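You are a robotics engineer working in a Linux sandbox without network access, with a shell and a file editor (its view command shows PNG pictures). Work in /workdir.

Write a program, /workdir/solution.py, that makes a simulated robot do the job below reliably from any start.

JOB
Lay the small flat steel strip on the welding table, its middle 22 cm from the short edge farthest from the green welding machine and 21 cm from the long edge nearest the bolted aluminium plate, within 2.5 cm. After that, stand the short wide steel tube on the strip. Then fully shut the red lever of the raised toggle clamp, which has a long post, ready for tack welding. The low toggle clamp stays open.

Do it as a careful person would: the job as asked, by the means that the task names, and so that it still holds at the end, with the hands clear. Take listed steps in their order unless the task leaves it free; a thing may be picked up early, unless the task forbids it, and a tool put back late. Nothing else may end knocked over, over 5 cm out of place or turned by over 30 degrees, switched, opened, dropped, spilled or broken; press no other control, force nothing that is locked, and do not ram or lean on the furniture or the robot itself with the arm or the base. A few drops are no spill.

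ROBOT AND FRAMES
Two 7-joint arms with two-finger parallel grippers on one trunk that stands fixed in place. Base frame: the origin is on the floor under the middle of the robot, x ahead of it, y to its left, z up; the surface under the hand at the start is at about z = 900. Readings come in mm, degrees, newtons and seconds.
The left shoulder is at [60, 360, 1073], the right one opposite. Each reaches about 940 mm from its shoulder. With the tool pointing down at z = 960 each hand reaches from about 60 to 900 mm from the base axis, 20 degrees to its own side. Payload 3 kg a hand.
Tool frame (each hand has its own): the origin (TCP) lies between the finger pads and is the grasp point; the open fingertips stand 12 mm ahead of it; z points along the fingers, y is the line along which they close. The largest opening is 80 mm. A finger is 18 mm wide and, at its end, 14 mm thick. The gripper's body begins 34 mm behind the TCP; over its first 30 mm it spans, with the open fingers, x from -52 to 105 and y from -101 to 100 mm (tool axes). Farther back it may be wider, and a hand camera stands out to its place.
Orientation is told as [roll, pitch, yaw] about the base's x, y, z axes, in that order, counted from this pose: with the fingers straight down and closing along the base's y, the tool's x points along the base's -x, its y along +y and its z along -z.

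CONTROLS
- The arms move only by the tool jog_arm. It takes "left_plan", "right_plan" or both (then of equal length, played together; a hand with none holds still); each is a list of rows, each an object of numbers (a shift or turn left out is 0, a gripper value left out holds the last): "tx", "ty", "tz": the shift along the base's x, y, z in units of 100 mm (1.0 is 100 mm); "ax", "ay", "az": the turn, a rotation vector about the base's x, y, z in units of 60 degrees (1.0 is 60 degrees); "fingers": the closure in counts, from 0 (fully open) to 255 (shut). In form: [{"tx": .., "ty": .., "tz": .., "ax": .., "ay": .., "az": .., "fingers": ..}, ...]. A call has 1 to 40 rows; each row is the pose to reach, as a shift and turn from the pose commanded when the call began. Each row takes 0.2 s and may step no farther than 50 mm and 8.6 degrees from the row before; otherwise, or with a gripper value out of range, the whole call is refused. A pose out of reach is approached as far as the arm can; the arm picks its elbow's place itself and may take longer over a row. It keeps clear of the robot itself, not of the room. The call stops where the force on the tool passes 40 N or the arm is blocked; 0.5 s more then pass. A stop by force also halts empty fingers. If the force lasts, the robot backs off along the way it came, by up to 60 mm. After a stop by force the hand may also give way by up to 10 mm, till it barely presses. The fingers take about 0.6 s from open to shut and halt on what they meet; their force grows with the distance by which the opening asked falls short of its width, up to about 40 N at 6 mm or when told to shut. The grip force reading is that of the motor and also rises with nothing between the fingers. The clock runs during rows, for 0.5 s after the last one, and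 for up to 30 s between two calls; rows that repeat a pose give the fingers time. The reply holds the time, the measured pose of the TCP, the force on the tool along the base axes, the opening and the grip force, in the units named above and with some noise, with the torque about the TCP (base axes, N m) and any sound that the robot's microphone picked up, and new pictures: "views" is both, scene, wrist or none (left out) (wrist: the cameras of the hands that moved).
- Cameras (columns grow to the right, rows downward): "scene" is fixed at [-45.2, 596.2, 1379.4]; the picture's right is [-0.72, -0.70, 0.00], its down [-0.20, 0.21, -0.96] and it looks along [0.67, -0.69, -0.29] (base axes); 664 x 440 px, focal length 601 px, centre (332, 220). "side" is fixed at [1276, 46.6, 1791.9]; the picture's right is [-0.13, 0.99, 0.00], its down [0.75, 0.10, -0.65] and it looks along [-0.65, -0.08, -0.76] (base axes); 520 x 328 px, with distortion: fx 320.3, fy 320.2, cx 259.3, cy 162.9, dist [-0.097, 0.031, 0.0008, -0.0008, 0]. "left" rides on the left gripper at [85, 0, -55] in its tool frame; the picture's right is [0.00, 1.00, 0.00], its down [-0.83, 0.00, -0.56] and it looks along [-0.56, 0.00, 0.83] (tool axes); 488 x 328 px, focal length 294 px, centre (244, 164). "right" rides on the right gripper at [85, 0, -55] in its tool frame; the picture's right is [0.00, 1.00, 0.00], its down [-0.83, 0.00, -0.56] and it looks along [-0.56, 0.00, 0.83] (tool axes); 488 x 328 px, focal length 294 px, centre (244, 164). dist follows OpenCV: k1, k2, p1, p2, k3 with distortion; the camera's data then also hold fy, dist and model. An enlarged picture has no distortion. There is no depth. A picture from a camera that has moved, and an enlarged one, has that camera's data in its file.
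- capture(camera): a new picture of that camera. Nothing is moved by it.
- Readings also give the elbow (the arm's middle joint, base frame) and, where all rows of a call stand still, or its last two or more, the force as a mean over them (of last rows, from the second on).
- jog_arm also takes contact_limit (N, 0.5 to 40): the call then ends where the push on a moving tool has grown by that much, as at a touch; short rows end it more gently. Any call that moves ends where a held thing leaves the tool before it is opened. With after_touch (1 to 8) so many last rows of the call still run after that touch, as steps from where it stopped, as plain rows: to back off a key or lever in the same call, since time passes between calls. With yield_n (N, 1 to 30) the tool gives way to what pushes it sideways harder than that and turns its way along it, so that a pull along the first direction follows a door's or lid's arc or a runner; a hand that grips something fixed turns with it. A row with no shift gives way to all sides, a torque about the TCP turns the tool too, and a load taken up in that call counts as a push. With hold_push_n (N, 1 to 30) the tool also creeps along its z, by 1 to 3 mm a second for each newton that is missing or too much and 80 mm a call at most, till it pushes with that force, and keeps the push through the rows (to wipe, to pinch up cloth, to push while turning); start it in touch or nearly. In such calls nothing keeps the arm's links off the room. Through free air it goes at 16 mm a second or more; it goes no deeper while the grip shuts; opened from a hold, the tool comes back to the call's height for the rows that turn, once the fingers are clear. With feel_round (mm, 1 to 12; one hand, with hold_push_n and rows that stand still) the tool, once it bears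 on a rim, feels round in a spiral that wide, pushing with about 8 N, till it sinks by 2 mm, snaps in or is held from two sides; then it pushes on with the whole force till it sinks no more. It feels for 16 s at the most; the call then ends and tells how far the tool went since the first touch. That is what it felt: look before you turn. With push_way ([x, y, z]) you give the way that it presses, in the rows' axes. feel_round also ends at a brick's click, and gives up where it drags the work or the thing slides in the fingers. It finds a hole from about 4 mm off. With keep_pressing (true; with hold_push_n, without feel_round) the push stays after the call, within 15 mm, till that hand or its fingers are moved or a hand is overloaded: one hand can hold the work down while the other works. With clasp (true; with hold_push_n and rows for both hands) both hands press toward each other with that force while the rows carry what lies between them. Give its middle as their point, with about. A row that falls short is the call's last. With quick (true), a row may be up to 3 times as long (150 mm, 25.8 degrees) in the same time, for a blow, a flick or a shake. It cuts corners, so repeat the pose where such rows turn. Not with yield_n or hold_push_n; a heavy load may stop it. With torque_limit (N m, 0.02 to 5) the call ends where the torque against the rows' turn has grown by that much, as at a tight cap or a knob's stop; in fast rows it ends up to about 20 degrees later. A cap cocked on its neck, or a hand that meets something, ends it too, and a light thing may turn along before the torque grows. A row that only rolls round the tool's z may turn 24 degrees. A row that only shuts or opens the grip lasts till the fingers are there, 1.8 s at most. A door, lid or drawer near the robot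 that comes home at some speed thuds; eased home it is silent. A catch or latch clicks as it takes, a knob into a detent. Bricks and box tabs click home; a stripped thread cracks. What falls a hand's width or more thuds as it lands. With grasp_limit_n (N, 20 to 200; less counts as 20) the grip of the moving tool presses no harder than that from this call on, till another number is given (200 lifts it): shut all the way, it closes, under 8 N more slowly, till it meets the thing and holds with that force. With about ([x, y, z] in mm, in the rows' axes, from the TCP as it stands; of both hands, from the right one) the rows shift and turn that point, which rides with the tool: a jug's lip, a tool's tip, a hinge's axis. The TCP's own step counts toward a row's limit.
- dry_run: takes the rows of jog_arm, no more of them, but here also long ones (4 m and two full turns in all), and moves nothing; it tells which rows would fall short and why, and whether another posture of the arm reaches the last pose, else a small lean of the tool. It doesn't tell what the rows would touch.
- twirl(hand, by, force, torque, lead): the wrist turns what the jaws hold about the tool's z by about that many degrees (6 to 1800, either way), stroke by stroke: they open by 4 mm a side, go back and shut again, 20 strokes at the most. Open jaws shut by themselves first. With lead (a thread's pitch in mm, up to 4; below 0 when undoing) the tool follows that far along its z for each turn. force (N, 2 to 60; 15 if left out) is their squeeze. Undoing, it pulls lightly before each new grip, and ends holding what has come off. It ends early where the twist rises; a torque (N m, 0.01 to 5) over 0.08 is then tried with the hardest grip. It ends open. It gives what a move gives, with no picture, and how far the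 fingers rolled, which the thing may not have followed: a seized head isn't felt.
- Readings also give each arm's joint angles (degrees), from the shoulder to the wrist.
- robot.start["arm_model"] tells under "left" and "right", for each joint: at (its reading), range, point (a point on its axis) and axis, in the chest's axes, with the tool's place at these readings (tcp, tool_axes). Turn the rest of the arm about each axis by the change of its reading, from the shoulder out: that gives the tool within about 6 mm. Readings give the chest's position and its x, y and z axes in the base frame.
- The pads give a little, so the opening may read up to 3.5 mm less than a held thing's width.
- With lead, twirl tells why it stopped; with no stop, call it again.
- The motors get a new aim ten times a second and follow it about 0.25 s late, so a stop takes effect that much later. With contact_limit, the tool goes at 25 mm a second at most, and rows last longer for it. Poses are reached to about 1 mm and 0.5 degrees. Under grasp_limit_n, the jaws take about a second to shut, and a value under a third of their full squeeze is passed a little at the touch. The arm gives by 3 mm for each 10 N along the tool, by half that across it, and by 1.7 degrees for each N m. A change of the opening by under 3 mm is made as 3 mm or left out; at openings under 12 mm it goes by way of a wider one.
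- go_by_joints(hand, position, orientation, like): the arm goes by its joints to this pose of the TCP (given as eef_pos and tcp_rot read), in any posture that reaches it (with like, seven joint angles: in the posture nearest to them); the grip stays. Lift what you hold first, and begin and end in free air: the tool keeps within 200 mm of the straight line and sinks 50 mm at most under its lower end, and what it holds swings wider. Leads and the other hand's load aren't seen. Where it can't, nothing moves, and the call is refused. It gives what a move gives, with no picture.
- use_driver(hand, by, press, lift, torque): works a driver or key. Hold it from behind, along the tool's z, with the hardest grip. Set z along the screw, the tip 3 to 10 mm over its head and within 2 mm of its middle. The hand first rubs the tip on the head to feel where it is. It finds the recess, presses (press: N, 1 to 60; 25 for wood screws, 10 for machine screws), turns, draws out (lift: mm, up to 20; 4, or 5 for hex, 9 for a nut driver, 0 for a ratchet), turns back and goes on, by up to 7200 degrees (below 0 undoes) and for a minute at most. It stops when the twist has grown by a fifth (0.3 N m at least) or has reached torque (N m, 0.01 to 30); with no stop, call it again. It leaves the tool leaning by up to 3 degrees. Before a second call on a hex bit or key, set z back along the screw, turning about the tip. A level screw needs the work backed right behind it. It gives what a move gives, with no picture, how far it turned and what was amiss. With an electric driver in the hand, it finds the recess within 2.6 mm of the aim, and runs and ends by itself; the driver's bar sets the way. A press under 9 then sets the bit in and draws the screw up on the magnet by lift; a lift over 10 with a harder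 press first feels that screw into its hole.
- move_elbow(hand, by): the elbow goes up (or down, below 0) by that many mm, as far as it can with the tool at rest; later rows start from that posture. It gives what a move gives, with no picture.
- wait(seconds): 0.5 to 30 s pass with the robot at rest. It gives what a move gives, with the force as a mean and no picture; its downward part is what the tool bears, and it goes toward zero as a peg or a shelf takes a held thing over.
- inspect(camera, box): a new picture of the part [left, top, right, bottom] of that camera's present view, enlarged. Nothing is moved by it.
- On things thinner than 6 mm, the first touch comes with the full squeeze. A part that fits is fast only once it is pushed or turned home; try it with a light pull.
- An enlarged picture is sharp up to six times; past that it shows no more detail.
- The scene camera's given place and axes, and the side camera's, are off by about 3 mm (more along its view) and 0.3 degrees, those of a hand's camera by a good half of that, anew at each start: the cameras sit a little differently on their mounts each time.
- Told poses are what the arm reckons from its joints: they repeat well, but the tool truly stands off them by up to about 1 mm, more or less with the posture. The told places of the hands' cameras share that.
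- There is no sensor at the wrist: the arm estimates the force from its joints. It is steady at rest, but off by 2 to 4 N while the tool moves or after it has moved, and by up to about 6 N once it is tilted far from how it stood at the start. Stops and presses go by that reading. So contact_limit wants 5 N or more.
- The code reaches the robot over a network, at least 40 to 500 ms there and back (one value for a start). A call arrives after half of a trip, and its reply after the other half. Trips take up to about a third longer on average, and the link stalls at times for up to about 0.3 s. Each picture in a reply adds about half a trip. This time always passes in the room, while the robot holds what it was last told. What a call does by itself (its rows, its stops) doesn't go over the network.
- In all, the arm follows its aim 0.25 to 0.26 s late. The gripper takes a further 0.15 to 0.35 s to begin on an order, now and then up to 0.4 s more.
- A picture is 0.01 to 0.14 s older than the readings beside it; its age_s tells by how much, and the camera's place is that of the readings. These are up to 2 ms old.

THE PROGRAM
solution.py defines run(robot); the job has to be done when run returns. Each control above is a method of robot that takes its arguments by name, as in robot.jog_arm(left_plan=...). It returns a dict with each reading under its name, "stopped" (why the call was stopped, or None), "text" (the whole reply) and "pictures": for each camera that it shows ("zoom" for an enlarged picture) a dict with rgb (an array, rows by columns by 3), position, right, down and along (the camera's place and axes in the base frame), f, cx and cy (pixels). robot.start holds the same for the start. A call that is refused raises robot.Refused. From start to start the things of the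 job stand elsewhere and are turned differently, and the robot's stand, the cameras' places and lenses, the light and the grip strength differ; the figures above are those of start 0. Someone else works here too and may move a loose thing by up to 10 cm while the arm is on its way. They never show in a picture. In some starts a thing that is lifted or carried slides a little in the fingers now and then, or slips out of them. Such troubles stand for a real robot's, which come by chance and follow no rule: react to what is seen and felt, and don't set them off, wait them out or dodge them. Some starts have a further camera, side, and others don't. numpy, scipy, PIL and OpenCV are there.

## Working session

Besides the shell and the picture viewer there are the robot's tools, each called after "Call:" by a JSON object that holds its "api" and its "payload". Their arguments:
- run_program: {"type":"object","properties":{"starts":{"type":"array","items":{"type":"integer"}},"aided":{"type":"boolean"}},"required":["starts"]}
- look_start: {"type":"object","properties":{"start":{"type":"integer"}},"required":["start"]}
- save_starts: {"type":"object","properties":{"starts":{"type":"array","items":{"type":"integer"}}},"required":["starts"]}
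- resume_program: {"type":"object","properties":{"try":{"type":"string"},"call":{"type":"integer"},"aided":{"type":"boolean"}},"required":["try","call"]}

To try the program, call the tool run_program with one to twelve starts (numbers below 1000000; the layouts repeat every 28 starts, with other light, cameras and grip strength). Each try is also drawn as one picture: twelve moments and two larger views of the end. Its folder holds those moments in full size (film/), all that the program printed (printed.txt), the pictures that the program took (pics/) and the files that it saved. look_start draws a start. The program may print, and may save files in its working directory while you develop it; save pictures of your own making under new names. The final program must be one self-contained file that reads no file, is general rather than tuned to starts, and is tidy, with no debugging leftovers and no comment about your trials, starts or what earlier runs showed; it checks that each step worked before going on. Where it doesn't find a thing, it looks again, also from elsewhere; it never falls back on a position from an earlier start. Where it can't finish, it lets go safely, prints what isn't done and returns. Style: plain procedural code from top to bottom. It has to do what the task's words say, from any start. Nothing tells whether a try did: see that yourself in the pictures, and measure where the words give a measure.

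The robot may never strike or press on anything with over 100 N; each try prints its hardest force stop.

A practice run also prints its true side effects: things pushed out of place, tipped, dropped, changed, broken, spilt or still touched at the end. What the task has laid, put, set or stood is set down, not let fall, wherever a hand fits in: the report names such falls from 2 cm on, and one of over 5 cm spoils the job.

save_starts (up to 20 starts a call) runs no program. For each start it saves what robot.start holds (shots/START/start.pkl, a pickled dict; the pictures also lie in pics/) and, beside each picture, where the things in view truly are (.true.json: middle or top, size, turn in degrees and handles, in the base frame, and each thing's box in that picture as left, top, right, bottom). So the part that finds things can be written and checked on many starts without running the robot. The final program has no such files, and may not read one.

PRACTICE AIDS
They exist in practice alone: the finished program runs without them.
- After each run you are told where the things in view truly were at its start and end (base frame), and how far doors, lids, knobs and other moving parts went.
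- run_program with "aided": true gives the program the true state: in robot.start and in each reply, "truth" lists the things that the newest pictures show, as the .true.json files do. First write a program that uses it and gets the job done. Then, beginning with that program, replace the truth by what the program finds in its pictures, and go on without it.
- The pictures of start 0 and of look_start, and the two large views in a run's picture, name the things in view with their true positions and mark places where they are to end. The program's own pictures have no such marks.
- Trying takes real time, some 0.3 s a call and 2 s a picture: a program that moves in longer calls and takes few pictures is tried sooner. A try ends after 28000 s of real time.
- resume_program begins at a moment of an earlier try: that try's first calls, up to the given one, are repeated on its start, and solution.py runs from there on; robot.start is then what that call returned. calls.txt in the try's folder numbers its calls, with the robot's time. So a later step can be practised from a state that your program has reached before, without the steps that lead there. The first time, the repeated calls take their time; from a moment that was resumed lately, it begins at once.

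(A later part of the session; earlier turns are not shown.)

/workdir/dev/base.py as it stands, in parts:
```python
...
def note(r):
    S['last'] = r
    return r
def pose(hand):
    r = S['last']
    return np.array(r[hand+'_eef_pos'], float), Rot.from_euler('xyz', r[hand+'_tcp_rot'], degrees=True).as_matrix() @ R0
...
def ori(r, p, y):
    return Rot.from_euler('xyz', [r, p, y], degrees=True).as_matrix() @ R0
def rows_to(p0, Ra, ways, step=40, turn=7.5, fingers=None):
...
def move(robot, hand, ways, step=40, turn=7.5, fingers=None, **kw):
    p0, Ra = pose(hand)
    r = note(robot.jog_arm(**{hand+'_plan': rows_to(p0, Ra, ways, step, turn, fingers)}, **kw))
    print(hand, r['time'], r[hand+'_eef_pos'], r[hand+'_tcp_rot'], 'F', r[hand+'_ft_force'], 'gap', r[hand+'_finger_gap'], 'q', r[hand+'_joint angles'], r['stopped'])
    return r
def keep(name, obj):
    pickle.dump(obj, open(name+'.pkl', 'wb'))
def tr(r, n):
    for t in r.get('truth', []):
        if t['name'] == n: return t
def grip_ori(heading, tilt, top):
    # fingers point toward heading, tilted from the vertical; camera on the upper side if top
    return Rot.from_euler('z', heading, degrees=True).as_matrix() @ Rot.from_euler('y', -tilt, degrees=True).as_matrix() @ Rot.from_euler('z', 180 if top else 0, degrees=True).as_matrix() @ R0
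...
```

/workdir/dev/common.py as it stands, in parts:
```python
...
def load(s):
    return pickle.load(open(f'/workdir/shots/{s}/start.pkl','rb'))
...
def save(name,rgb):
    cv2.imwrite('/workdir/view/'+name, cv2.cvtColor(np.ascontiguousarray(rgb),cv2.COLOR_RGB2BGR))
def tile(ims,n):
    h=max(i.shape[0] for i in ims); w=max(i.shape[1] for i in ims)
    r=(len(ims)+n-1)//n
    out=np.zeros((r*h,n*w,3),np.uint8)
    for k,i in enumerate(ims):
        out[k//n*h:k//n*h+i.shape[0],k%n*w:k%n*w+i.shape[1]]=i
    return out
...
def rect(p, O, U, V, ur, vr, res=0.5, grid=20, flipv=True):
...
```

Call:
{"api": "run_program", "payload": {"starts": [1], "aided": true}}

```text
start 1: the program ran to its end; ended at 52 s after 54 calls; force stops 0; side effects: none; picture: runs/005_start1/film.png
truly, at the start (base frame, mm): steel coupon middle [558.0, -35.0, 903.0], turned -180.0 degrees; welding table rear corner top [650.0, -110.0, 900.0], turned 90.0 degrees; tube offcut middle [979.0, -229.0, 915.0], turned -59.0 degrees; raised bench clamp lever middle [556.0, 106.0, 1080.0], turned to 0.7 degrees (shut 118.0, open 0.0); raised bench clamp pad middle [628.0, -34.0, 1074.0], turned to -0.0 degrees (shut -25.0, open 35.0); raised bench clamp arm middle [588.0, 44.0, 1049.0], turned to 0.5 degrees (shut 0.0, open 43.0); low bench clamp lever middle [661.0, 100.0, 1033.0], turned to 0.3 degrees (shut 104.0, open 0.0); raised bench clamp middle [538.0, 141.0, 935.0], turned 117.0 degrees; black pointer cone middle [497.0, -337.0, 928.0], turned 90.0 degrees; low bench clamp pad middle [741.0, -51.0, 988.0], turned to -0.0 degrees (shut -25.0, open 35.0); low bench clamp arm middle [698.0, 30.0, 986.0], turned to 0.1 degrees (shut 0.0, open 28.0)
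truly, at the end (base frame, mm): steel coupon middle [558.0, -35.0, 903.0], turned -180.0 degrees; welding table rear corner top [650.0, -110.0, 900.0], turned 90.0 degrees; tube offcut middle [703.0, -126.0, 915.0], turned -32.0 degrees; raised bench clamp lever middle [556.0, 106.0, 1080.0], turned to 0.7 degrees (shut 118.0, open 0.0); low bench clamp pad middle [741.0, -51.0, 988.0], turned to -0.0 degrees (shut -25.0, open 35.0); raised bench clamp pad middle [628.0, -34.0, 1074.0], turned to -0.0 degrees (shut -25.0, open 35.0); low bench clamp arm middle [698.0, 30.0, 986.0], turned to 0.1 degrees (shut 0.0, open 28.0); raised bench clamp arm middle [588.0, 44.0, 1049.0], turned to 0.5 degrees (shut 0.0, open 43.0); black pointer cone middle [497.0, -337.0, 928.0], turned 90.0 degrees; low bench clamp lever middle [661.0, 100.0, 1033.0], turned to 0.3 degrees (shut 104.0, open 0.0); pendant lead middle [548.0, 15.0, 830.0]; low bench clamp middle [639.0, 140.0, 911.0], turned 118.0 degrees; raised bench clamp middle [538.0, 141.0, 935.0], turned 117.0 degrees; pendant power switch middle [988.0, -136.0, 964.0], turned to 12.0 degrees (shut -12.0, open 12.0); emergency stop button middle [988.0, -21.0, 979.0], slid to 0.0 (shut 0.0, open 5.0); torch nozzle middle [913.0, -397.0, 917.0], turned -62.0 degrees
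truly, parts that move: raised bench clamp lever turns from 118 (shut) to 0 (open) degrees: 0.7 at the start, 0.7 to 0.7 on the way, 0.7 at the end; raised bench clamp pad turns from -25 (shut) to 35 (open) degrees: -0 at the start, -0 to -0 on the way, -0 at the end; raised bench clamp arm turns from 0 (shut) to 43 (open) degrees: 0.5 at the start, 0.5 to 0.5 on the way, 0.5 at the end; low bench clamp lever turns from 104 (shut) to 0 (open) degrees: 0.3 at the start, 0.3 to 0.3 on the way, 0.3 at the end; low bench clamp pad turns from -25 (shut) to 35 (open) degrees: -0 at the start, -0 to -0 on the way, -0 at the end; low bench clamp arm turns from 0 (shut) to 28 (open) degrees: 0.1 at the start, 0.1 to 0.1 on the way, 0.1 at the end; pendant power switch turns from -12 (shut) to 12 (open) degrees: 12 at the start, 12 to 12 on the way, 12 at the end; torch trigger turns from 0 (shut) to 9 (open) degrees: -0 at the start, -0 to -0 on the way, -0 at the end
 80.0 q [8.4, 55.4, 0.2, 74.8, 3.1, -5.5, -183.2] None
right 33.2 [975.4, -229.7, 923.9] [0.0, 55.0, -171.7] F [-3.8, 1.7, -1.7] gap 80.0 q [8.4, 74.6, -0.4, 43.3, 1.6, 7.1, -181.4] None
time: 33.2
left_eef_pos: [400.0, 350.0, 1299.8]
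left_tcp_rot: [0.0, 0.0, 0.0]
left_ft_force: [-0.7, 1.1, -0.5]
left_moment: [-0.18, -0.04, 0.03]
left_finger_gap: 80.0
left_grip_force: 0.0
left_joint angles: [2.4, -35.9, -0.5, 118.8, -0.3, 97.2, 2.0]
left_elbow: [-59.2, 365.9, 1377.0]
right_eef_pos: [975.4, -229.7, 923.9]
right_tcp_rot: [0.0, 55.0, -171.7]
right_ft_force: [-3.8, 1.7, -1.7]
right_moment: [-0.17, -0.21, -0.09]
right_finger_gap: 80.0
right_grip_force: 0.0
right_joint angles: [8.4, 74.6, -0.4, 43.3, 1.6, 7.1, -181.4]
right_elbow: [383.0, -313.1, 1077.0]
right joints allow a turn about the tool's z of: [320.0, -40.0]
chest position: [0.0, 0.1, 1073.1]
chest axes: [[1.0, 0.0, -0.0001], [0.0, 1.0, 0.0], [0.0001, 0.0, 1.0]]
right fingers 36.3 [975.3, -229.7, 923.8] F [-3.8, 1.8, -1.8] gap 34.6 42.6 None
right 39.8 [875.8, -243.7, 936.2] [0.1, 55.0, -171.7] F [-2.1, 2.2, -2.4] gap 34.6 q [7.5, 48.5, 1.8, 90.9, 4.5, -14.4, -185.2] None
{'name': 'tube offcut', 'centre': [879.0, -241.0, 927.0], 'size': [38.0, 38.0, 30.0], 'yaw': -59.0, 'tilt': 0, 'foot_top_z': [912.0, 942.0]}
right 43.4 [700.1, -129.9, 935.9] [0.4, 55.1, -144.6] F [-3.4, 1.8, -1.9] gap 34.6 q [-8.8, 34.3, 23.1, 123.9, -25.3, -28.0, -182.4] None
{'name': 'tube offcut', 'centre': [702.0, -126.0, 927.0], 'size': [38.0, 38.0, 30.0], 'yaw': -32.0, 'tilt': 0, 'foot_top_z': [912.0, 942.0]}
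right 46.2 [700.7, -130.3, 923.9] [0.3, 55.1, -144.8] F [-2.8, 2.8, -1.5] gap 34.6 q [-7.6, 35.8, 21.9, 123.3, -25.0, -29.2, -182.8] stopped in row 6 (right hand): the force on the tool changed by as much as was asked; the commanded pose now lies on the row's line, as far along as the tool got
{'name': 'tube offcut', 'centre': [703.0, -126.0, 915.0], 'size': [38.0, 38.0, 30.0], 'yaw': -32.0, 'tilt': 0, 'foot_top_z': [900.0, 930.0]}
right fingers 49.0 [700.5, -129.8, 923.8] F [-3.1, 2.4, -2.5] gap 80.0 0.1 None
{'name': 'tube offcut', 'centre': [703.0, -126.0, 915.0], 'size': [38.0, 38.0, 30.0], 'yaw': -32.0, 'tilt': 0, 'foot_top_z': [900.0, 930.0]}
right 51.3 [659.0, -159.8, 999.5] [0.1, 54.7, -145.3] F [-2.8, 1.2, -3.1] gap 80.0 q [-20.5, 20.9, 29.9, 133.4, -37.3, -25.4, -170.1] None
{'name': 'tube offcut', 'centre': [703.0, -126.0, 915.0], 'size': [38.0, 38.0, 30.0], 'yaw': -32.0, 'tilt': 0, 'foot_top_z': [900.0, 930.0]}
```

```bash
cd /workdir; head -12 runs/005_start1/printed.txt | cut -c1-400; ls runs/005_start1/pics/*.png | tr '\n' ' '; cd dev; python3 -c "
from common import *
fs=sorted(glob.glob('/workdir/runs/005_start1/pics/*right.png'))[1:]
ims=[cv2.imread(f)[...,::-1] for f in fs]
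save('a.png',tile(ims,3))
"
```

```text
left 1.5 [400.4, 350.1, 1299.0] [-0.1, -0.1, -0.1] F [0.0, -0.1, 0.0] gap 80.0 q [2.5, -36.0, -0.6, 119.0, -0.2, 96.9, 1.9] None
right 7.8 [649.2, -249.5, 1149.9] [-0.1, -0.3, -171.9] F [1.4, -1.4, 0.0] gap 80.0 q [14.9, 7.0, -4.6, 98.0, 0.7, 75.3, -177.9] None
right 10.3 [852.5, -247.5, 1020.2] [-0.1, 49.9, -172.2] F [-3.4, 1.5, -2.5] gap 80.0 q [9.7, 34.6, -1.1, 98.2, 5.8, -2.6, -184.6] None
35 915 right hand would fall short: row 1 (row 1: the arm is stretched; short by 5.0 mm and 0.0 degrees; no clear posture reaches the last pose from here)
45 930 right hand would fall short: row 1 (row 1: the arm is stretched; short by 5.0 mm and 0.0 degrees; no clear posture reaches the last pose from here)
50 935 right hand would fall short: row 1 (row 1: the arm is stretched; short by 5.0 mm and 0.0 degrees; no clear posture reaches the last pose from here)
65 935 right hand would fall short: row 1 (row 1: the arm is stretched; short by 5.0 mm and 0.0 degrees; no clear posture reaches the last pose from here)
right 30.5 [925.1, -236.7, 954.1] [0.1, 55.3, -171.7] F [-1.1, 1.3, 0.3] gap 80.0 q [8.4, 55.4, 0.2, 74.8, 3.1, -5.5, -183.2] None
right 33.2 [975.4, -229.7, 923.9] [0.0, 55.0, -171.7] F [-3.8, 1.7, -1.7] gap 80.0 q [8.4, 74.6, -0.4, 43.3, 1.6, 7.1, -181.4] None
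time: 33.2
left_eef_pos: [400.0, 350.0, 1299.8]
left_tcp_rot: [0.0, 0.0, 0.0]
runs/005_start1/pics/000_left.png runs/005_start1/pics/000_right.png runs/005_start1/pics/000_scene.png runs/005_start1/pics/000_side.png runs/005_start1/pics/004_right.png runs/005_start1/pics/004_scene.png runs/005_start1/pics/051_right.png runs/005_start1/pics/051_scene.png runs/005_start1/pics/052_right.png runs/005_start1/pics/052_scene.png runs/005_start1/pics/053_right.png runs/005_start1/pics/053_scene.png runs/005_start1/pics/054_right.png runs/005_start1/pics/054_scene.png runs/005_start1/pics/055_right.png runs/005_start1/pics/055_scene.png runs/005_start1/pics/056_right.png runs/005_start1/pics/056_scene.png runs/005_start1/pics/057_right.png runs/005_start1/pics/057_scene.png runs/005_start1/pics/058_right.png runs/005_start1/pics/058_scene.png 
```

View /workdir/view/a.png

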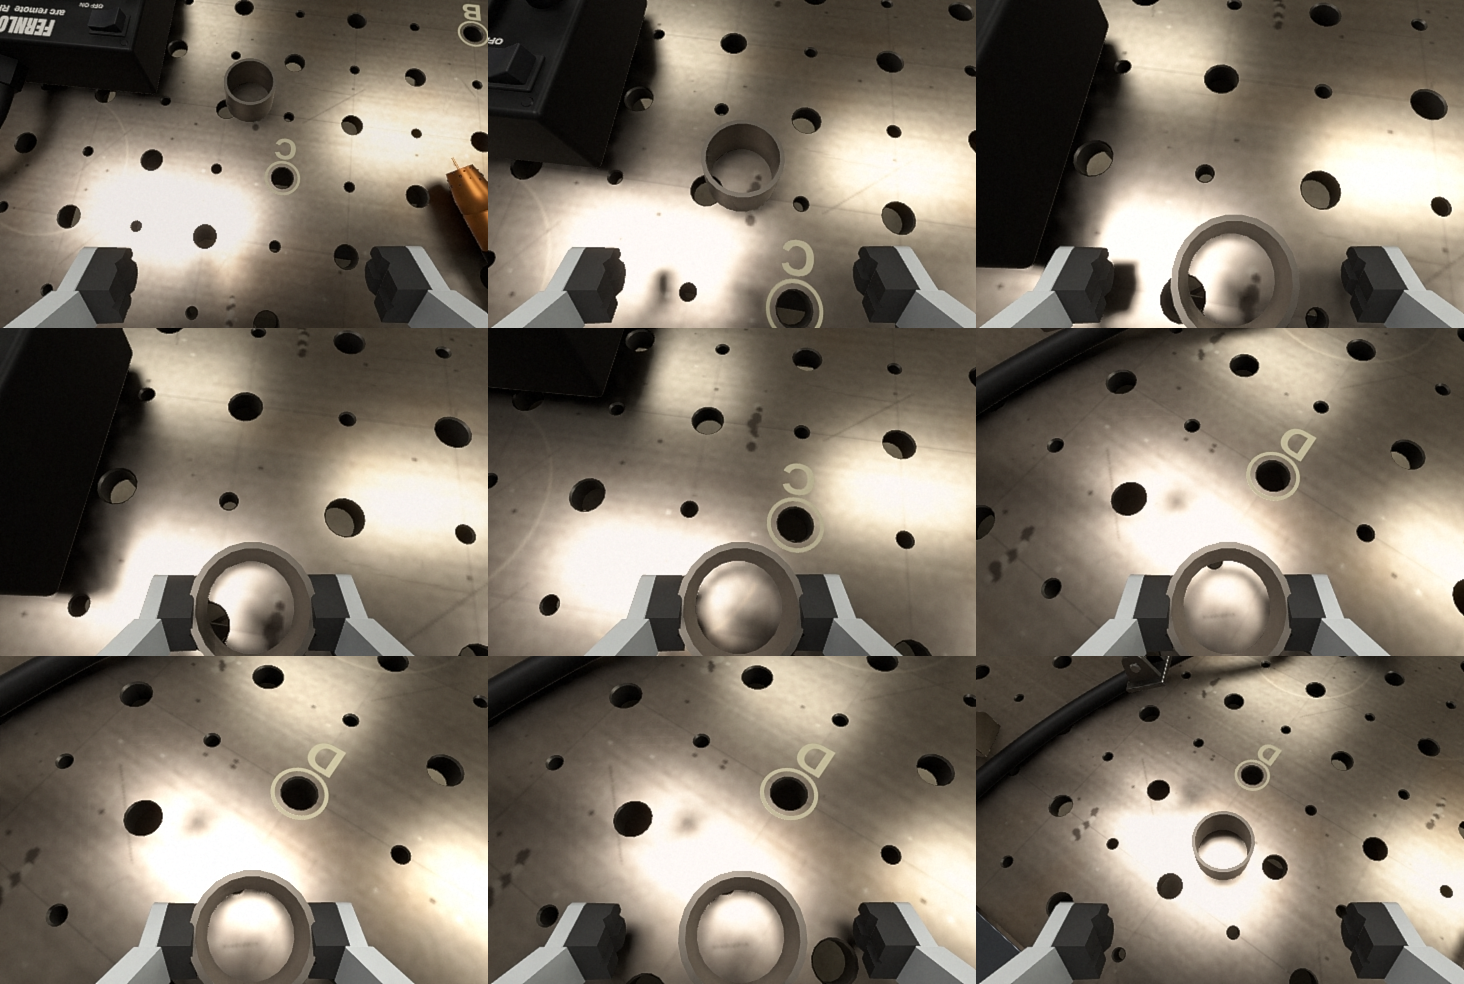

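```bash
cd /workdir/dev; cat > kin.py <<'E'
import numpy as np
from scipy.spatial.transform import Rotation as Rot
def fk(m, chest, q):
    pts=np.array(m['point'])+chest; ax=np.array(m['axis']); 
    Rs=Rot.from_rotvec(ax*np.radians(np.array(q)-m['at'])[:,None]).as_matrix()
    R=np.eye(3); t=np.zeros(3); P=[];A=[]
    for i in range(7):
        P.append(R@pts[i]+t); A.append(R@ax[i])
        t=t+R@(pts[i]-Rs[i]@pts[i]); R=R@Rs[i]
    return np.array(P),np.array(A),R@(np.array(m['tcp'])+chest)+t, R@np.array(m['tool_axes']).T
E
cat > ../dev/e4.py <<'E'
def run(robot):
    note(robot.start)
    pics=[]
    def shot(cam):
        r = note(robot.capture(camera=cam)); p = dict(r['pictures'][cam]); p['q'] = {h: r.get(h+'_joint angles') for h in ('left','right')}; pics.append(p)
    move(robot, 'left', [((600,330,1300), ori(0,-30,-90))])
    move(robot, 'right', [((600,-250,1200), ori(0,0,90)), ((650,-250,1150), ori(0,0,190))])
    move(robot, 'right', [((950,-230,1050), grip_ori(10,55,True))])
    shot('left'); shot('scene'); shot('side')
    move(robot, 'left', [((640,50,1500), ori(0,10,-90))])
    shot('left')
    move(robot, 'left', [((600,330,1300), ori(0,-30,-90))])
    move(robot, 'right', [((650,-250,1150), ori(0,0,190)), ((600,-250,1200), ori(0,0,90)), ((600,-150,1100), grip_ori(60,30,False))])
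    shot('left'); shot('scene'); shot('side')
    keep('pics', pics)
E
cd ..; cat dev/base.py dev/e4.py > solution.py
```

```text
(no output)
```

Call:
{"api": "run_program", "payload": {"starts": [4]}}

```text
start 4: the program crashed; ended at 12 s after 6 calls; force stops 0; side effects: none; picture: runs/006_start4/film.png
truly, at the start (base frame, mm): steel coupon middle [741.0, -267.0, 903.0], turned 180.0 degrees; welding table rear corner top [650.0, -160.0, 900.0], turned 90.0 degrees; tube offcut middle [904.0, -348.0, 915.0], turned 29.0 degrees; raised bench clamp lever middle [556.0, 56.0, 1080.0], turned to 0.7 degrees (shut 118.0, open 0.0); raised bench clamp arm middle [588.0, -6.0, 1049.0], turned to 0.5 degrees (shut 0.0, open 43.0); raised bench clamp pad middle [628.0, -84.0, 1074.0], turned to -0.0 degrees (shut -25.0, open 35.0); low bench clamp lever middle [661.0, 50.0, 1033.0], turned to 0.3 degrees (shut 104.0, open 0.0); raised bench clamp middle [538.0, 91.0, 935.0], turned 117.0 degrees; low bench clamp pad middle [741.0, -101.0, 988.0], turned to -0.0 degrees (shut -25.0, open 35.0); black pointer cone middle [497.0, -251.0, 928.0], turned 90.0 degrees; low bench clamp arm middle [698.0, -20.0, 986.0], turned to 0.1 degrees (shut 0.0, open 28.0); low bench clamp middle [639.0, 90.0, 911.0], turned 118.0 degrees; long stop pin middle [613.0, 139.0, 873.0], turned -90.0 degrees
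truly, at the end (base frame, mm): steel coupon middle [741.0, -267.0, 903.0], turned 180.0 degrees; welding table rear corner top [650.0, -160.0, 900.0], turned 90.0 degrees; tube offcut middle [904.0, -348.0, 915.0], turned 29.0 degrees; raised bench clamp lever middle [556.0, 56.0, 1080.0], turned to 0.7 degrees (shut 118.0, open 0.0); pendant power switch middle [988.0, -186.0, 964.0], turned to 12.0 degrees (shut -12.0, open 12.0); voltage trim knob middle [1028.0, -186.0, 971.0], turned to -0.0 degrees (shut -90.0, open 90.0); arc enable button middle [1068.0, -176.0, 961.0], slid to -0.0 (shut 0.0, open 2.0); clear button middle [1067.0, -141.0, 963.0], slid to -0.0 (shut 0.0, open 2.0); control pendant middle [1019.0, -125.0, 933.0], turned 92.0 degrees; emergency stop button middle [988.0, -71.0, 979.0], slid to 0.0 (shut 0.0, open 5.0); gas test button middle [1065.0, -106.0, 961.0], slid to -0.0 (shut 0.0, open 2.0); jog direction switch middle [1023.0, -70.0, 964.0], turned to -12.0 degrees (shut -12.0, open 12.0); wire jog button middle [1064.0, -71.0, 961.0], slid to -0.0 (shut 0.0, open 2.0); low bench clamp pad middle [741.0, -101.0, 988.0], turned to -0.0 degrees (shut -25.0, open 35.0); torch nozzle middle [913.0, -447.0, 917.0], turned -62.0 degrees; low bench clamp arm middle [698.0, -20.0, 986.0], turned to 0.1 degrees (shut 0.0, open 28.0)
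truly, parts that move: raised bench clamp lever turns from 118 (shut) to 0 (open) degrees: 0.7 at the start, 0.7 to 0.7 on the way, 0.7 at the end; raised bench clamp arm turns from 0 (shut) to 43 (open) degrees: 0.5 at the start, 0.5 to 0.5 on the way, 0.5 at the end; raised bench clamp pad turns from -25 (shut) to 35 (open) degrees: -0 at the start, -0 to -0 on the way, -0 at the end; low bench clamp lever turns from 104 (shut) to 0 (open) degrees: 0.3 at the start, 0.3 to 0.3 on the way, 0.3 at the end; low bench clamp pad turns from -25 (shut) to 35 (open) degrees: -0 at the start, -0 to -0 on the way, -0 at the end; low bench clamp arm turns from 0 (shut) to 28 (open) degrees: 0.1 at the start, 0.1 to 0.1 on the way, 0.1 at the end; pendant power switch turns from -12 (shut) to 12 (open) degrees: 12 at the start, 12 to 12 on the way, 12 at the end; emergency stop button slides from 0 (shut) to 5 (open) mm: 0 at the start, 0 to 0 on the way, 0 at the end
left 3.2 [599.6, 329.5, 1300.0] [0.1, -29.9, -90.3] F [0.5, -0.2, 1.8] gap 80.1 q [20.9, -1.4, -28.5, 89.6, 29.0, 95.3, -96.1] None
right 8.9 [650.8, -249.2, 1150.1] [0.2, -0.2, -169.6] F [0.3, -0.1, 1.1] gap 80.1 q [4.3, 7.2, 6.8, 97.7, -1.1, 75.3, -179.1] None
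right 11.3 [948.9, -230.2, 1048.8] [-0.7, 55.1, -170.8] F [-1.1, 1.0, -0.5] gap 80.1 q [3.9, 52.3, 6.2, 65.7, -6.9, 7.1, -178.0] None
Traceback (most recent call last):
  File "solution.py", line 55, in run
    move(robot, 'left', [((640,50,1500), ori(0,10,-90))])
    ~~~~^^^^^^^^^^^^^^^^^^^^^^^^^^^^^^^^^^^^^^^^^^^^^^^^^
  File "solution.py", line 30, in move
    p0, Ra = pose(hand)
             ~~~~^^^^^^
  File "solution.py", line 10, in pose
    return np.array(r[hand+'_eef_pos'], float), Rot.from_euler('xyz', r[hand+'_tcp_rot'], degrees=True).as_matrix() @ R0
                    ~^^^^^^^^^^^^^^^^^
KeyError: 'left_eef_pos'
```

```bash
cd /workdir; sed -i "s/r = note(robot.capture(camera=cam)); p = dict(r\['pictures'\]\[cam\]); p\['q'\] = {h: r.get/r = robot.capture(camera=cam); p = dict(r['pictures'][cam]); p['q'] = {h: S['last'].get/" dev/e4.py; cat dev/base.py dev/e4.py > solution.py
```

```text
(no output)
```

Call:
{"api": "run_program", "payload": {"starts": [4], "aided": true}}

```text
start 4: the program ran to its end; ended at 22 s after 13 calls; force stops 0; side effects: none; picture: runs/007_start4/film.png
truly, at the start (base frame, mm): steel coupon middle [741.0, -267.0, 903.0], turned 180.0 degrees; welding table rear corner top [650.0, -160.0, 900.0], turned 90.0 degrees; tube offcut middle [904.0, -348.0, 915.0], turned 29.0 degrees; raised bench clamp lever middle [556.0, 56.0, 1080.0], turned to 0.7 degrees (shut 118.0, open 0.0); raised bench clamp arm middle [588.0, -6.0, 1049.0], turned to 0.5 degrees (shut 0.0, open 43.0); raised bench clamp pad middle [628.0, -84.0, 1074.0], turned to -0.0 degrees (shut -25.0, open 35.0); low bench clamp lever middle [661.0, 50.0, 1033.0], turned to 0.3 degrees (shut 104.0, open 0.0); raised bench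 clamp middle [538.0, 91.0, 935.0], turned 117.0 degrees; low bench clamp pad middle [741.0, -101.0, 988.0], turned to -0.0 degrees (shut -25.0, open 35.0); black pointer cone middle [497.0, -251.0, 928.0], turned 90.0 degrees; low bench clamp arm middle [698.0, -20.0, 986.0], turned to 0.1 degrees (shut 0.0, open 28.0); low bench clamp middle [639.0, 90.0, 911.0], turned 118.0 degrees; long stop pin middle [613.0, 139.0, 873.0], turned -90.0 degrees
truly, at the end (base frame, mm): steel coupon middle [741.0, -267.0, 903.0], turned 180.0 degrees; welding table rear corner top [650.0, -160.0, 900.0], turned 90.0 degrees; tube offcut middle [904.0, -348.0, 915.0], turned 29.0 degrees; raised bench clamp lever middle [556.0, 56.0, 1080.0], turned to 0.7 degrees (shut 118.0, open 0.0); raised bench clamp pad middle [628.0, -84.0, 1074.0], turned to -0.0 degrees (shut -25.0, open 35.0); raised bench clamp arm middle [588.0, -6.0, 1049.0], turned to 0.5 degrees (shut 0.0, open 43.0); low bench clamp pad middle [741.0, -101.0, 988.0], turned to -0.0 degrees (shut -25.0, open 35.0); low bench clamp arm middle [698.0, -20.0, 986.0], turned to 0.1 degrees (shut 0.0, open 28.0); low bench clamp lever middle [661.0, 50.0, 1033.0], turned to 0.3 degrees (shut 104.0, open 0.0); black pointer cone middle [497.0, -251.0, 928.0], turned 90.0 degrees; raised bench clamp middle [538.0, 91.0, 935.0], turned 117.0 degrees; low bench clamp middle [639.0, 90.0, 911.0], turned 118.0 degrees; pendant lead middle [548.0, -35.0, 830.0]; long stop pin middle [613.0, 139.0, 873.0], turned -90.0 degrees; long stop pin middle [715.0, 139.0, 873.0], turned -90.0 degrees; pendant power switch middle [988.0, -186.0, 964.0], turned to 12.0 degrees (shut -12.0, open 12.0)
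truly, parts that move: raised bench clamp lever turns from 118 (shut) to 0 (open) degrees: 0.7 at the start, 0.7 to 0.7 on the way, 0.7 at the end; raised bench clamp arm turns from 0 (shut) to 43 (open) degrees: 0.5 at the start, 0.5 to 0.5 on the way, 0.5 at the end; raised bench clamp pad turns from -25 (shut) to 35 (open) degrees: -0 at the start, -0 to -0 on the way, -0 at the end; low bench clamp lever turns from 104 (shut) to 0 (open) degrees: 0.3 at the start, 0.3 to 0.3 on the way, 0.3 at the end; low bench clamp pad turns from -25 (shut) to 35 (open) degrees: -0 at the start, -0 to -0 on the way, -0 at the end; low bench clamp arm turns from 0 (shut) to 28 (open) degrees: 0.1 at the start, 0.1 to 0.1 on the way, 0.1 at the end; pendant power switch turns from -12 (shut) to 12 (open) degrees: 12 at the start, 12 to 12 on the way, 12 at the end; emergency stop button slides from 0 (shut) to 5 (open) mm: 0 at the start, 0 to 0 on the way, 0 at the end
left 3.2 [599.6, 329.5, 1300.0] [0.1, -29.9, -90.3] F [0.5, -0.2, 1.8] gap 80.1 q [20.9, -1.4, -28.5, 89.6, 29.0, 95.3, -96.1] None
right 8.9 [650.9, -249.3, 1150.9] [-0.1, 0.0, -169.7] F [0.3, 0.1, 0.9] gap 80.1 q [4.3, 7.1, 6.7, 97.7, -0.8, 75.2, -179.1] None
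right 11.1 [949.0, -229.6, 1050.8] [-0.6, 54.7, -170.8] F [-1.8, 1.0, 0.9] gap 80.1 q [4.1, 52.4, 6.0, 65.1, -7.0, 8.1, -177.8] None
left 13.3 [620.7, 187.8, 1401.0] [0.1, -9.9, -89.8] F [0.7, -0.1, 0.9] gap 80.1 q [19.8, 29.7, -19.1, 24.9, 23.3, 123.8, -73.2] None
left 15.4 [599.5, 330.4, 1299.9] [0.0, -30.3, -90.3] F [1.0, 0.0, 0.4] gap 80.1 q [14.5, -1.2, -22.5, 89.6, 29.7, 95.6, -96.5] None
right 21.5 [599.2, -149.6, 1100.3] [-0.1, -30.1, 60.0] F [-0.6, 0.4, 0.1] gap 80.1 q [9.2, -5.1, 8.7, 127.2, 33.3, 39.3, -64.7] None
```

```bash
cd /workdir/dev; cat > ov.py <<'E'
from common import *
from kin import *
P=pickle.load(open('/workdir/runs/007_start4/pics.pkl','rb'))
st=load(4); m=st['arm_model']['right']; ch=np.array([0,0,1073.])
out=[]
for i in (0,1,2,3,5,6):
    p=P[i]; J,A,t,R=fk(m,ch,p['q']['right'])
    k=2
    im=cv2.resize(p['rgb'],None,fx=k,fy=k,interpolation=cv2.INTER_CUBIC)
    def pr(X):
        d=np.asarray(X)-p['position']; x=d@p['right']/(d@p['along']); y=d@p['down']/(d@p['along'])
        if 'dist' in p:
            r2=x*x+y*y; s=1+p['dist'][0]*r2+p['dist'][1]*r2*r2; x*=s;y*=s
        return (int(k*(p['cx']+p['f']*x)),int(k*(p['cy']+p['f']*y))), k*p['f']/(d@p['along'])
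    def ball(X,r,c=(255,0,0)):
        uv,s=pr(X); cv2.circle(im,uv,int(r*s),c,1)
    W=J[5]; a5=A[4]; a6=A[5]; a7=A[6]
    print(i,W,a5,a6,a7,t)
    for d in (-10,40): ball(W+a6*d,48)
    for d in (80,130,180): ball(W-a5*d+a6*65,30,(0,160,0))
    for d in (230,300,384): ball(W-a5*d,58,(0,0,255))
    for d in (120,170,220): ball(t-R[:,2]*d,45,(255,0,255))
    ball(J[3],60,(0,200,200))
    uv,s=pr(W); x0=int(np.clip(uv[0]-330,0,im.shape[1]-660)); y0=int(np.clip(uv[1]-250,0,im.shape[0]-500))
    out.append(im[y0:y0+500,x0:x0+660])
save('a.png',tile(out,3))
E
python3 ov.py
```

```text
0 [ 733.35165746 -270.24789392 1098.09205898] [ 0.87498569  0.15766287 -0.45771975] [-0.19032364  0.98141725 -0.02574348] [ 0.80352975  0.14065166 -0.5784091 ] [ 949.33376333 -229.75787947 1050.09878909]
1 [ 733.35165746 -270.24789392 1098.09205898] [ 0.87498569  0.15766287 -0.45771975] [-0.19032364  0.98141725 -0.02574348] [ 0.80352975  0.14065166 -0.5784091 ] [ 949.33376333 -229.75787947 1050.09878909]
2 [ 733.35165746 -270.24789392 1098.09205898] [ 0.87498569  0.15766287 -0.45771975] [-0.19032364  0.98141725 -0.02574348] [ 0.80352975  0.14065166 -0.5784091 ] [ 949.33376333 -229.75787947 1050.09878909]
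3 [ 733.36264446 -271.39018275 1096.24994838] [ 0.87364568  0.15609951 -0.46080481] [-0.188841    0.98171161 -0.02543663] [ 0.8056842   0.14006532 -0.57554731] [ 949.56336602 -231.16145981 1049.02772292]
5 [ 462.19251177 -227.70810206 1260.53639138] [ 0.80803856  0.25287419 -0.53206508] [0.01981814 0.89102213 0.45359944] [ 0.25233629  0.4345272  -0.86458808] [ 599.47696984 -149.34487456 1100.56428648]
6 [ 462.19251177 -227.70810206 1260.53639138] [ 0.80803856  0.25287419 -0.53206508] [0.01981814 0.89102213 0.45359944] [ 0.25233629  0.4345272  -0.86458808] [ 599.47696984 -149.34487456 1100.56428648]
```

View /workdir/view/a.png

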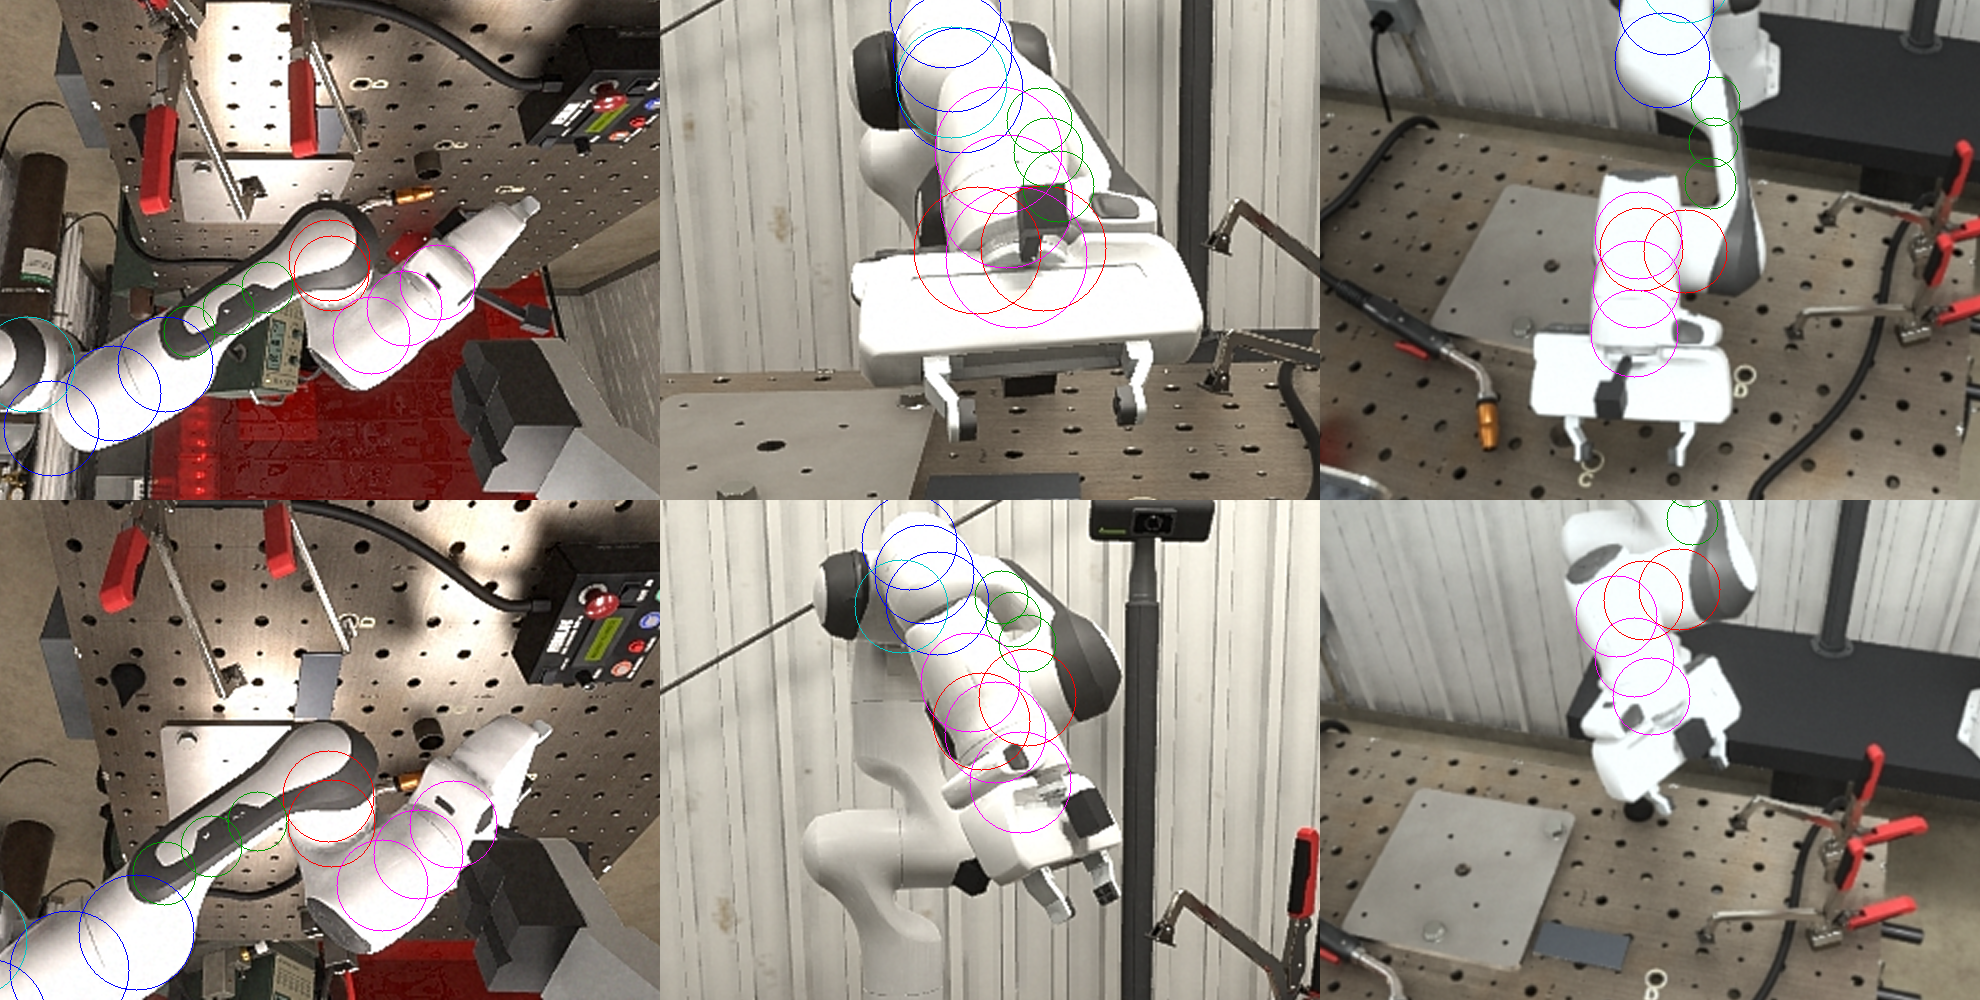

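```bash
cd /workdir; cat > dev/e5.py <<'E'
def run(robot):
    note(robot.start)
    pics=[]
    off = np.array(tr(robot.start,'welding table rear corner')['top']) - [650,-60,900]
    def look(hand, p, h, t, tag):
        R = grip_ori(h,t,False)
        p0, Ra = pose(hand)
        rows = rows_to(p0, Ra, [(p, R)], 45, 8)
        r = note(robot.jog_arm(**{hand+'_plan': rows+[rows[-1]]}, views='wrist' if tag else 'none'))
        e = np.linalg.norm(pose(hand)[0]-p)
        if e > 3 or r['stopped']: print(tag, 'short', e, r['stopped'])
        if tag:
            d = dict(r['pictures'][hand]); d['tag'] = tag; d['q'] = r[hand+'_joint angles']; d['pose'] = pose(hand); pics.append(d)
    look('right', (420,-420,1300), 0, 0, None)
    look('left', (400,150,1330), 0, -20, 'L1')
    look('left', (420,290,1310), -50, -12, 'L2')
    look('left', off+(390,60,1240), 27, 5, 'L3')
    look('left', off+(500,320,1250), -63, -5, 'L4')
    look('left', off+(720,270,1230), -55, 0, 'L5')
    look('left', (380,420,1300), 0, 0, None)
    look('right', off+(450,-170,1250), 0, -15, 'R1')
    look('right', off+(620,-300,1220), 90, -5, 'R2')
    look('right', off+(780,-300,1200), 55, 0, 'R3')
    look('right', off+(740,-70,1220), 10, 0, 'R4')
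    look('right', off+(680,-260,1220), 0, -5, 'R5')
    keep('pics', dict(pics=pics, off=off, truth=robot.start['truth'], start={k:v for k,v in robot.start.items()}))
E
cat dev/base.py dev/e5.py > solution.py
```

```text
(no output)
```

Call:
{"api": "run_program", "payload": {"starts": [49,35,43], "aided": true}}

```text
start 49: the program ran to its end; ended at 29 s after 12 calls; force stops 0; side effects: none; picture: runs/008_start49/film.png
truly, at the start (base frame, mm): steel coupon middle [809.0, -137.0, 903.0], turned 180.0 degrees; welding table rear corner top [700.0, -160.0, 900.0], turned 90.0 degrees; tube offcut middle [933.0, -131.0, 915.0], turned 78.0 degrees; raised bench clamp lever middle [606.0, 56.0, 1080.0], turned to 0.7 degrees (shut 118.0, open 0.0); raised bench clamp pad middle [678.0, -84.0, 1074.0], turned to -0.0 degrees (shut -25.0, open 35.0); raised bench clamp arm middle [638.0, -6.0, 1049.0], turned to 0.5 degrees (shut 0.0, open 43.0); low bench clamp lever middle [711.0, 50.0, 1033.0], turned to 0.3 degrees (shut 104.0, open 0.0); raised bench clamp middle [588.0, 91.0, 935.0], turned 117.0 degrees; black pointer cone middle [547.0, -268.0, 928.0], turned 90.0 degrees
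truly, at the end (base frame, mm): steel coupon middle [809.0, -137.0, 903.0], turned 180.0 degrees; welding table rear corner top [700.0, -160.0, 900.0], turned 90.0 degrees; tube offcut middle [933.0, -131.0, 915.0], turned 78.0 degrees; raised bench clamp lever middle [606.0, 56.0, 1080.0], turned to 0.7 degrees (shut 118.0, open 0.0); raised bench clamp pad middle [678.0, -84.0, 1074.0], turned to -0.0 degrees (shut -25.0, open 35.0); low bench clamp pad middle [791.0, -101.0, 988.0], turned to -0.0 degrees (shut -25.0, open 35.0); black pointer cone middle [547.0, -268.0, 928.0], turned 90.0 degrees; torch nozzle middle [963.0, -447.0, 917.0], turned -62.0 degrees; raised bench clamp arm middle [638.0, -6.0, 1049.0], turned to 0.5 degrees (shut 0.0, open 43.0); welding torch middle [896.0, -588.0, 917.0], turned -62.0 degrees; torch trigger middle [886.0, -591.0, 917.0], turned to -0.0 degrees (shut 0.0, open 9.0); low bench clamp arm middle [748.0, -20.0, 986.0], turned to 0.1 degrees (shut 0.0, open 28.0); pendant power switch middle [1038.0, -186.0, 964.0], turned to 12.0 degrees (shut -12.0, open 12.0)
truly, parts that move: raised bench clamp lever turns from 118 (shut) to 0 (open) degrees: 0.7 at the start, 0.7 to 0.7 on the way, 0.7 at the end; raised bench clamp pad turns from -25 (shut) to 35 (open) degrees: -0 at the start, -0 to -0 on the way, -0 at the end; raised bench clamp arm turns from 0 (shut) to 43 (open) degrees: 0.5 at the start, 0.5 to 0.5 on the way, 0.5 at the end; low bench clamp lever turns from 104 (shut) to 0 (open) degrees: 0.3 at the start, 0.3 to 0.3 on the way, 0.3 at the end; low bench clamp arm turns from 0 (shut) to 28 (open) degrees: 0.1 at the start, 0.1 to 0.1 on the way, 0.1 at the end; low bench clamp pad turns from -25 (shut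) to 35 (open) degrees: -0 at the start, -0 to -0 on the way, -0 at the end; torch trigger turns from 0 (shut) to 9 (open) degrees: -0 at the start, -0 to -0 on the way, -0 at the end; pendant power switch turns from -12 (shut) to 12 (open) degrees: 12 at the start, 12 to 12 on the way, 12 at the end
L5 short 30.08487992331031 None
R3 short 50.83443714648564 None
R4 short 186.9438685809192 None

start 35: the program ran to its end; ended at 29 s after 12 calls; force stops 0; side effects: none; picture: runs/008_start35/film.png
truly, at the start (base frame, mm): steel coupon middle [587.0, -90.0, 903.0], turned -180.0 degrees; welding table rear corner top [650.0, -110.0, 900.0], turned 90.0 degrees; tube offcut middle [907.0, 13.0, 915.0], turned 61.0 degrees; raised bench clamp lever middle [556.0, 107.0, 1080.0], turned to 0.7 degrees (shut 118.0, open 0.0); raised bench clamp pad middle [628.0, -34.0, 1074.0], turned to -0.0 degrees (shut -25.0, open 35.0); raised bench clamp arm middle [588.0, 44.0, 1049.0], turned to 0.5 degrees (shut 0.0, open 43.0); low bench clamp pad middle [741.0, -51.0, 988.0], turned to -0.0 degrees (shut -25.0, open 35.0); black pointer cone middle [497.0, -214.0, 928.0], turned 90.0 degrees; low bench clamp lever middle [661.0, 100.0, 1033.0], turned to 0.3 degrees (shut 104.0, open 0.0); low bench clamp arm middle [698.0, 30.0, 986.0], turned to 0.1 degrees (shut 0.0, open 28.0); raised bench clamp middle [538.0, 141.0, 935.0], turned 117.0 degrees
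truly, at the end (base frame, mm): steel coupon middle [587.0, -90.0, 903.0], turned -180.0 degrees; welding table rear corner top [650.0, -110.0, 900.0], turned 90.0 degrees; tube offcut middle [907.0, 13.0, 915.0], turned 61.0 degrees; raised bench clamp lever middle [556.0, 107.0, 1080.0], turned to 0.7 degrees (shut 118.0, open 0.0); raised bench clamp pad middle [628.0, -34.0, 1074.0], turned to -0.0 degrees (shut -25.0, open 35.0); low bench clamp pad middle [741.0, -51.0, 988.0], turned to -0.0 degrees (shut -25.0, open 35.0); black pointer cone middle [497.0, -214.0, 928.0], turned 90.0 degrees; torch nozzle middle [914.0, -396.0, 917.0], turned -62.0 degrees; raised bench clamp arm middle [588.0, 44.0, 1049.0], turned to 0.5 degrees (shut 0.0, open 43.0); welding torch middle [846.0, -538.0, 917.0], turned -62.0 degrees; torch trigger middle [837.0, -541.0, 917.0], turned to -0.0 degrees (shut 0.0, open 9.0); low bench clamp arm middle [698.0, 30.0, 986.0], turned to 0.1 degrees (shut 0.0, open 28.0); pendant power switch middle [988.0, -136.0, 964.0], turned to 12.0 degrees (shut -12.0, open 12.0)
truly, parts that move: raised bench clamp lever turns from 118 (shut) to 0 (open) degrees: 0.7 at the start, 0.7 to 0.7 on the way, 0.7 at the end; raised bench clamp pad turns from -25 (shut) to 35 (open) degrees: -0 at the start, -0 to -0 on the way, -0 at the end; raised bench clamp arm turns from 0 (shut) to 43 (open) degrees: 0.5 at the start, 0.5 to 0.5 on the way, 0.5 at the end; low bench clamp pad turns from -25 (shut) to 35 (open) degrees: -0 at the start, -0 to -0 on the way, -0 at the end; low bench clamp lever turns from 104 (shut) to 0 (open) degrees: 0.3 at the start, 0.3 to 0.3 on the way, 0.3 at the end; low bench clamp arm turns from 0 (shut) to 28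 (open) degrees: 0.1 at the start, 0.1 to 0.1 on the way, 0.1 at the end; emergency stop button slides from 0 (shut) to 5 (open) mm: 0 at the start, 0 to 0 on the way, 0 at the end; torch trigger turns from 0 (shut) to 9 (open) degrees: -0 at the start, -0 to -0 on the way, -0 at the end
R4 short 19.202343606966313 None

start 43: the program ran to its end; ended at 30 s after 12 calls; force stops 0; side effects: none; picture: runs/008_start43/film.png
truly, at the start (base frame, mm): steel coupon middle [409.0, -187.0, 903.0], turned -180.0 degrees; welding table rear corner top [500.0, -160.0, 900.0], turned 90.0 degrees; tube offcut middle [805.0, -340.0, 915.0], turned 174.0 degrees; raised bench clamp lever middle [406.0, 56.0, 1080.0], turned to 0.7 degrees (shut 118.0, open 0.0); raised bench clamp pad middle [478.0, -84.0, 1074.0], turned to -0.0 degrees (shut -25.0, open 35.0); low bench clamp lever middle [511.0, 50.0, 1033.0], turned to 0.3 degrees (shut 104.0, open 0.0); low bench clamp pad middle [591.0, -101.0, 988.0], turned to -0.0 degrees (shut -25.0, open 35.0); raised bench clamp arm middle [438.0, -6.0, 1049.0], turned to 0.5 degrees (shut 0.0, open 43.0); low bench clamp arm middle [548.0, -20.0, 986.0], turned to 0.1 degrees (shut 0.0, open 28.0); low bench clamp middle [489.0, 90.0, 911.0], turned 118.0 degrees; long stop pin middle [565.0, 139.0, 873.0], turned -90.0 degrees; raised bench clamp middle [388.0, 91.0, 935.0], turned 117.0 degrees; long stop pin middle [463.0, 139.0, 873.0], turned -90.0 degrees
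truly, at the end (base frame, mm): steel coupon middle [409.0, -187.0, 903.0], turned -180.0 degrees; welding table rear corner top [500.0, -160.0, 900.0], turned 90.0 degrees; tube offcut middle [805.0, -340.0, 915.0], turned 174.0 degrees; raised bench clamp lever middle [406.0, 56.0, 1080.0], turned to 0.7 degrees (shut 118.0, open 0.0); raised bench clamp pad middle [478.0, -84.0, 1074.0], turned to -0.0 degrees (shut -25.0, open 35.0); low bench clamp pad middle [591.0, -101.0, 988.0], turned to -0.0 degrees (shut -25.0, open 35.0); black pointer cone middle [322.0, -377.0, 928.0], turned 90.0 degrees; torch nozzle middle [763.0, -447.0, 917.0], turned -62.0 degrees; raised bench clamp arm middle [438.0, -6.0, 1049.0], turned to 0.5 degrees (shut 0.0, open 43.0); welding torch middle [696.0, -588.0, 917.0], turned -62.0 degrees; torch trigger middle [686.0, -591.0, 917.0], turned to -0.0 degrees (shut 0.0, open 9.0); low bench clamp arm middle [548.0, -20.0, 986.0], turned to 0.1 degrees (shut 0.0, open 28.0); pendant power switch middle [838.0, -186.0, 964.0], turned to 12.0 degrees (shut -12.0, open 12.0)
truly, parts that move: raised bench clamp lever turns from 118 (shut) to 0 (open) degrees: 0.7 at the start, 0.7 to 0.7 on the way, 0.7 at the end; raised bench clamp pad turns from -25 (shut) to 35 (open) degrees: -0 at the start, -0 to -0 on the way, -0 at the end; low bench clamp lever turns from 104 (shut) to 0 (open) degrees: 0.3 at the start, 0.3 to 0.3 on the way, 0.3 at the end; low bench clamp pad turns from -25 (shut) to 35 (open) degrees: -0 at the start, -0 to -0 on the way, -0 at the end; raised bench clamp arm turns from 0 (shut) to 43 (open) degrees: 0.5 at the start, 0.5 to 0.5 on the way, 0.5 at the end; low bench clamp arm turns from 0 (shut)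 to 28 (open) degrees: 0.1 at the start, 0.1 to 0.1 on the way, 0.1 at the end; emergency stop button slides from 0 (shut) to 5 (open) mm: 0 at the start, 0 to 0 on the way, 0 at the end; torch trigger turns from 0 (shut) to 9 (open) degrees: -0 at the start, -0 to -0 on the way, -0 at the end
```

```bash
cd /workdir/dev; python3 -c "
from common import *
D=pickle.load(open('/workdir/runs/008_start35/pics.pkl','rb'))
save('a.png',tile([p['rgb'] for p in D['pics']],4))
o=[rect(p,D['off']+[0,0,900],[0,-1,0],[1,0,0],(-300,500),(350,1150),res=2,grid=0) for p in D['pics']]
o.append(np.median(np.array(o[5:]),0).astype('u1'))
save('b.png',tile(o,4))
for p in D['pics']: print(p['tag'],p['q'])
"
```

```text
L1 [13.9, -12.1, 10.3, 91.1, 11.3, 118.7, 27.7]
L2 [16.7, -24.4, -1.0, 106.8, -7.3, 107.6, -35.8]
L3 [11.1, -18.1, 31.6, 110.6, 4.9, 83.1, 68.0]
L4 [14.1, -17.4, -0.7, 110.4, -4.1, 90.0, -49.5]
L5 [12.7, 25.5, -1.0, 59.7, 0.4, 94.8, -43.4]
R1 [9.8, -15.8, 6.4, 107.2, 5.8, 103.1, 16.3]
R2 [7.8, 0.1, -5.0, 96.3, -4.9, 84.0, -86.8]
R3 [3.8, 40.9, -7.0, 39.0, 4.7, 100.3, -55.5]
R4 [20.9, 46.0, -9.0, 27.1, 6.4, 106.8, 3.0]
R5 [11.0, 16.5, -8.2, 73.9, 2.7, 94.7, 2.8]
```

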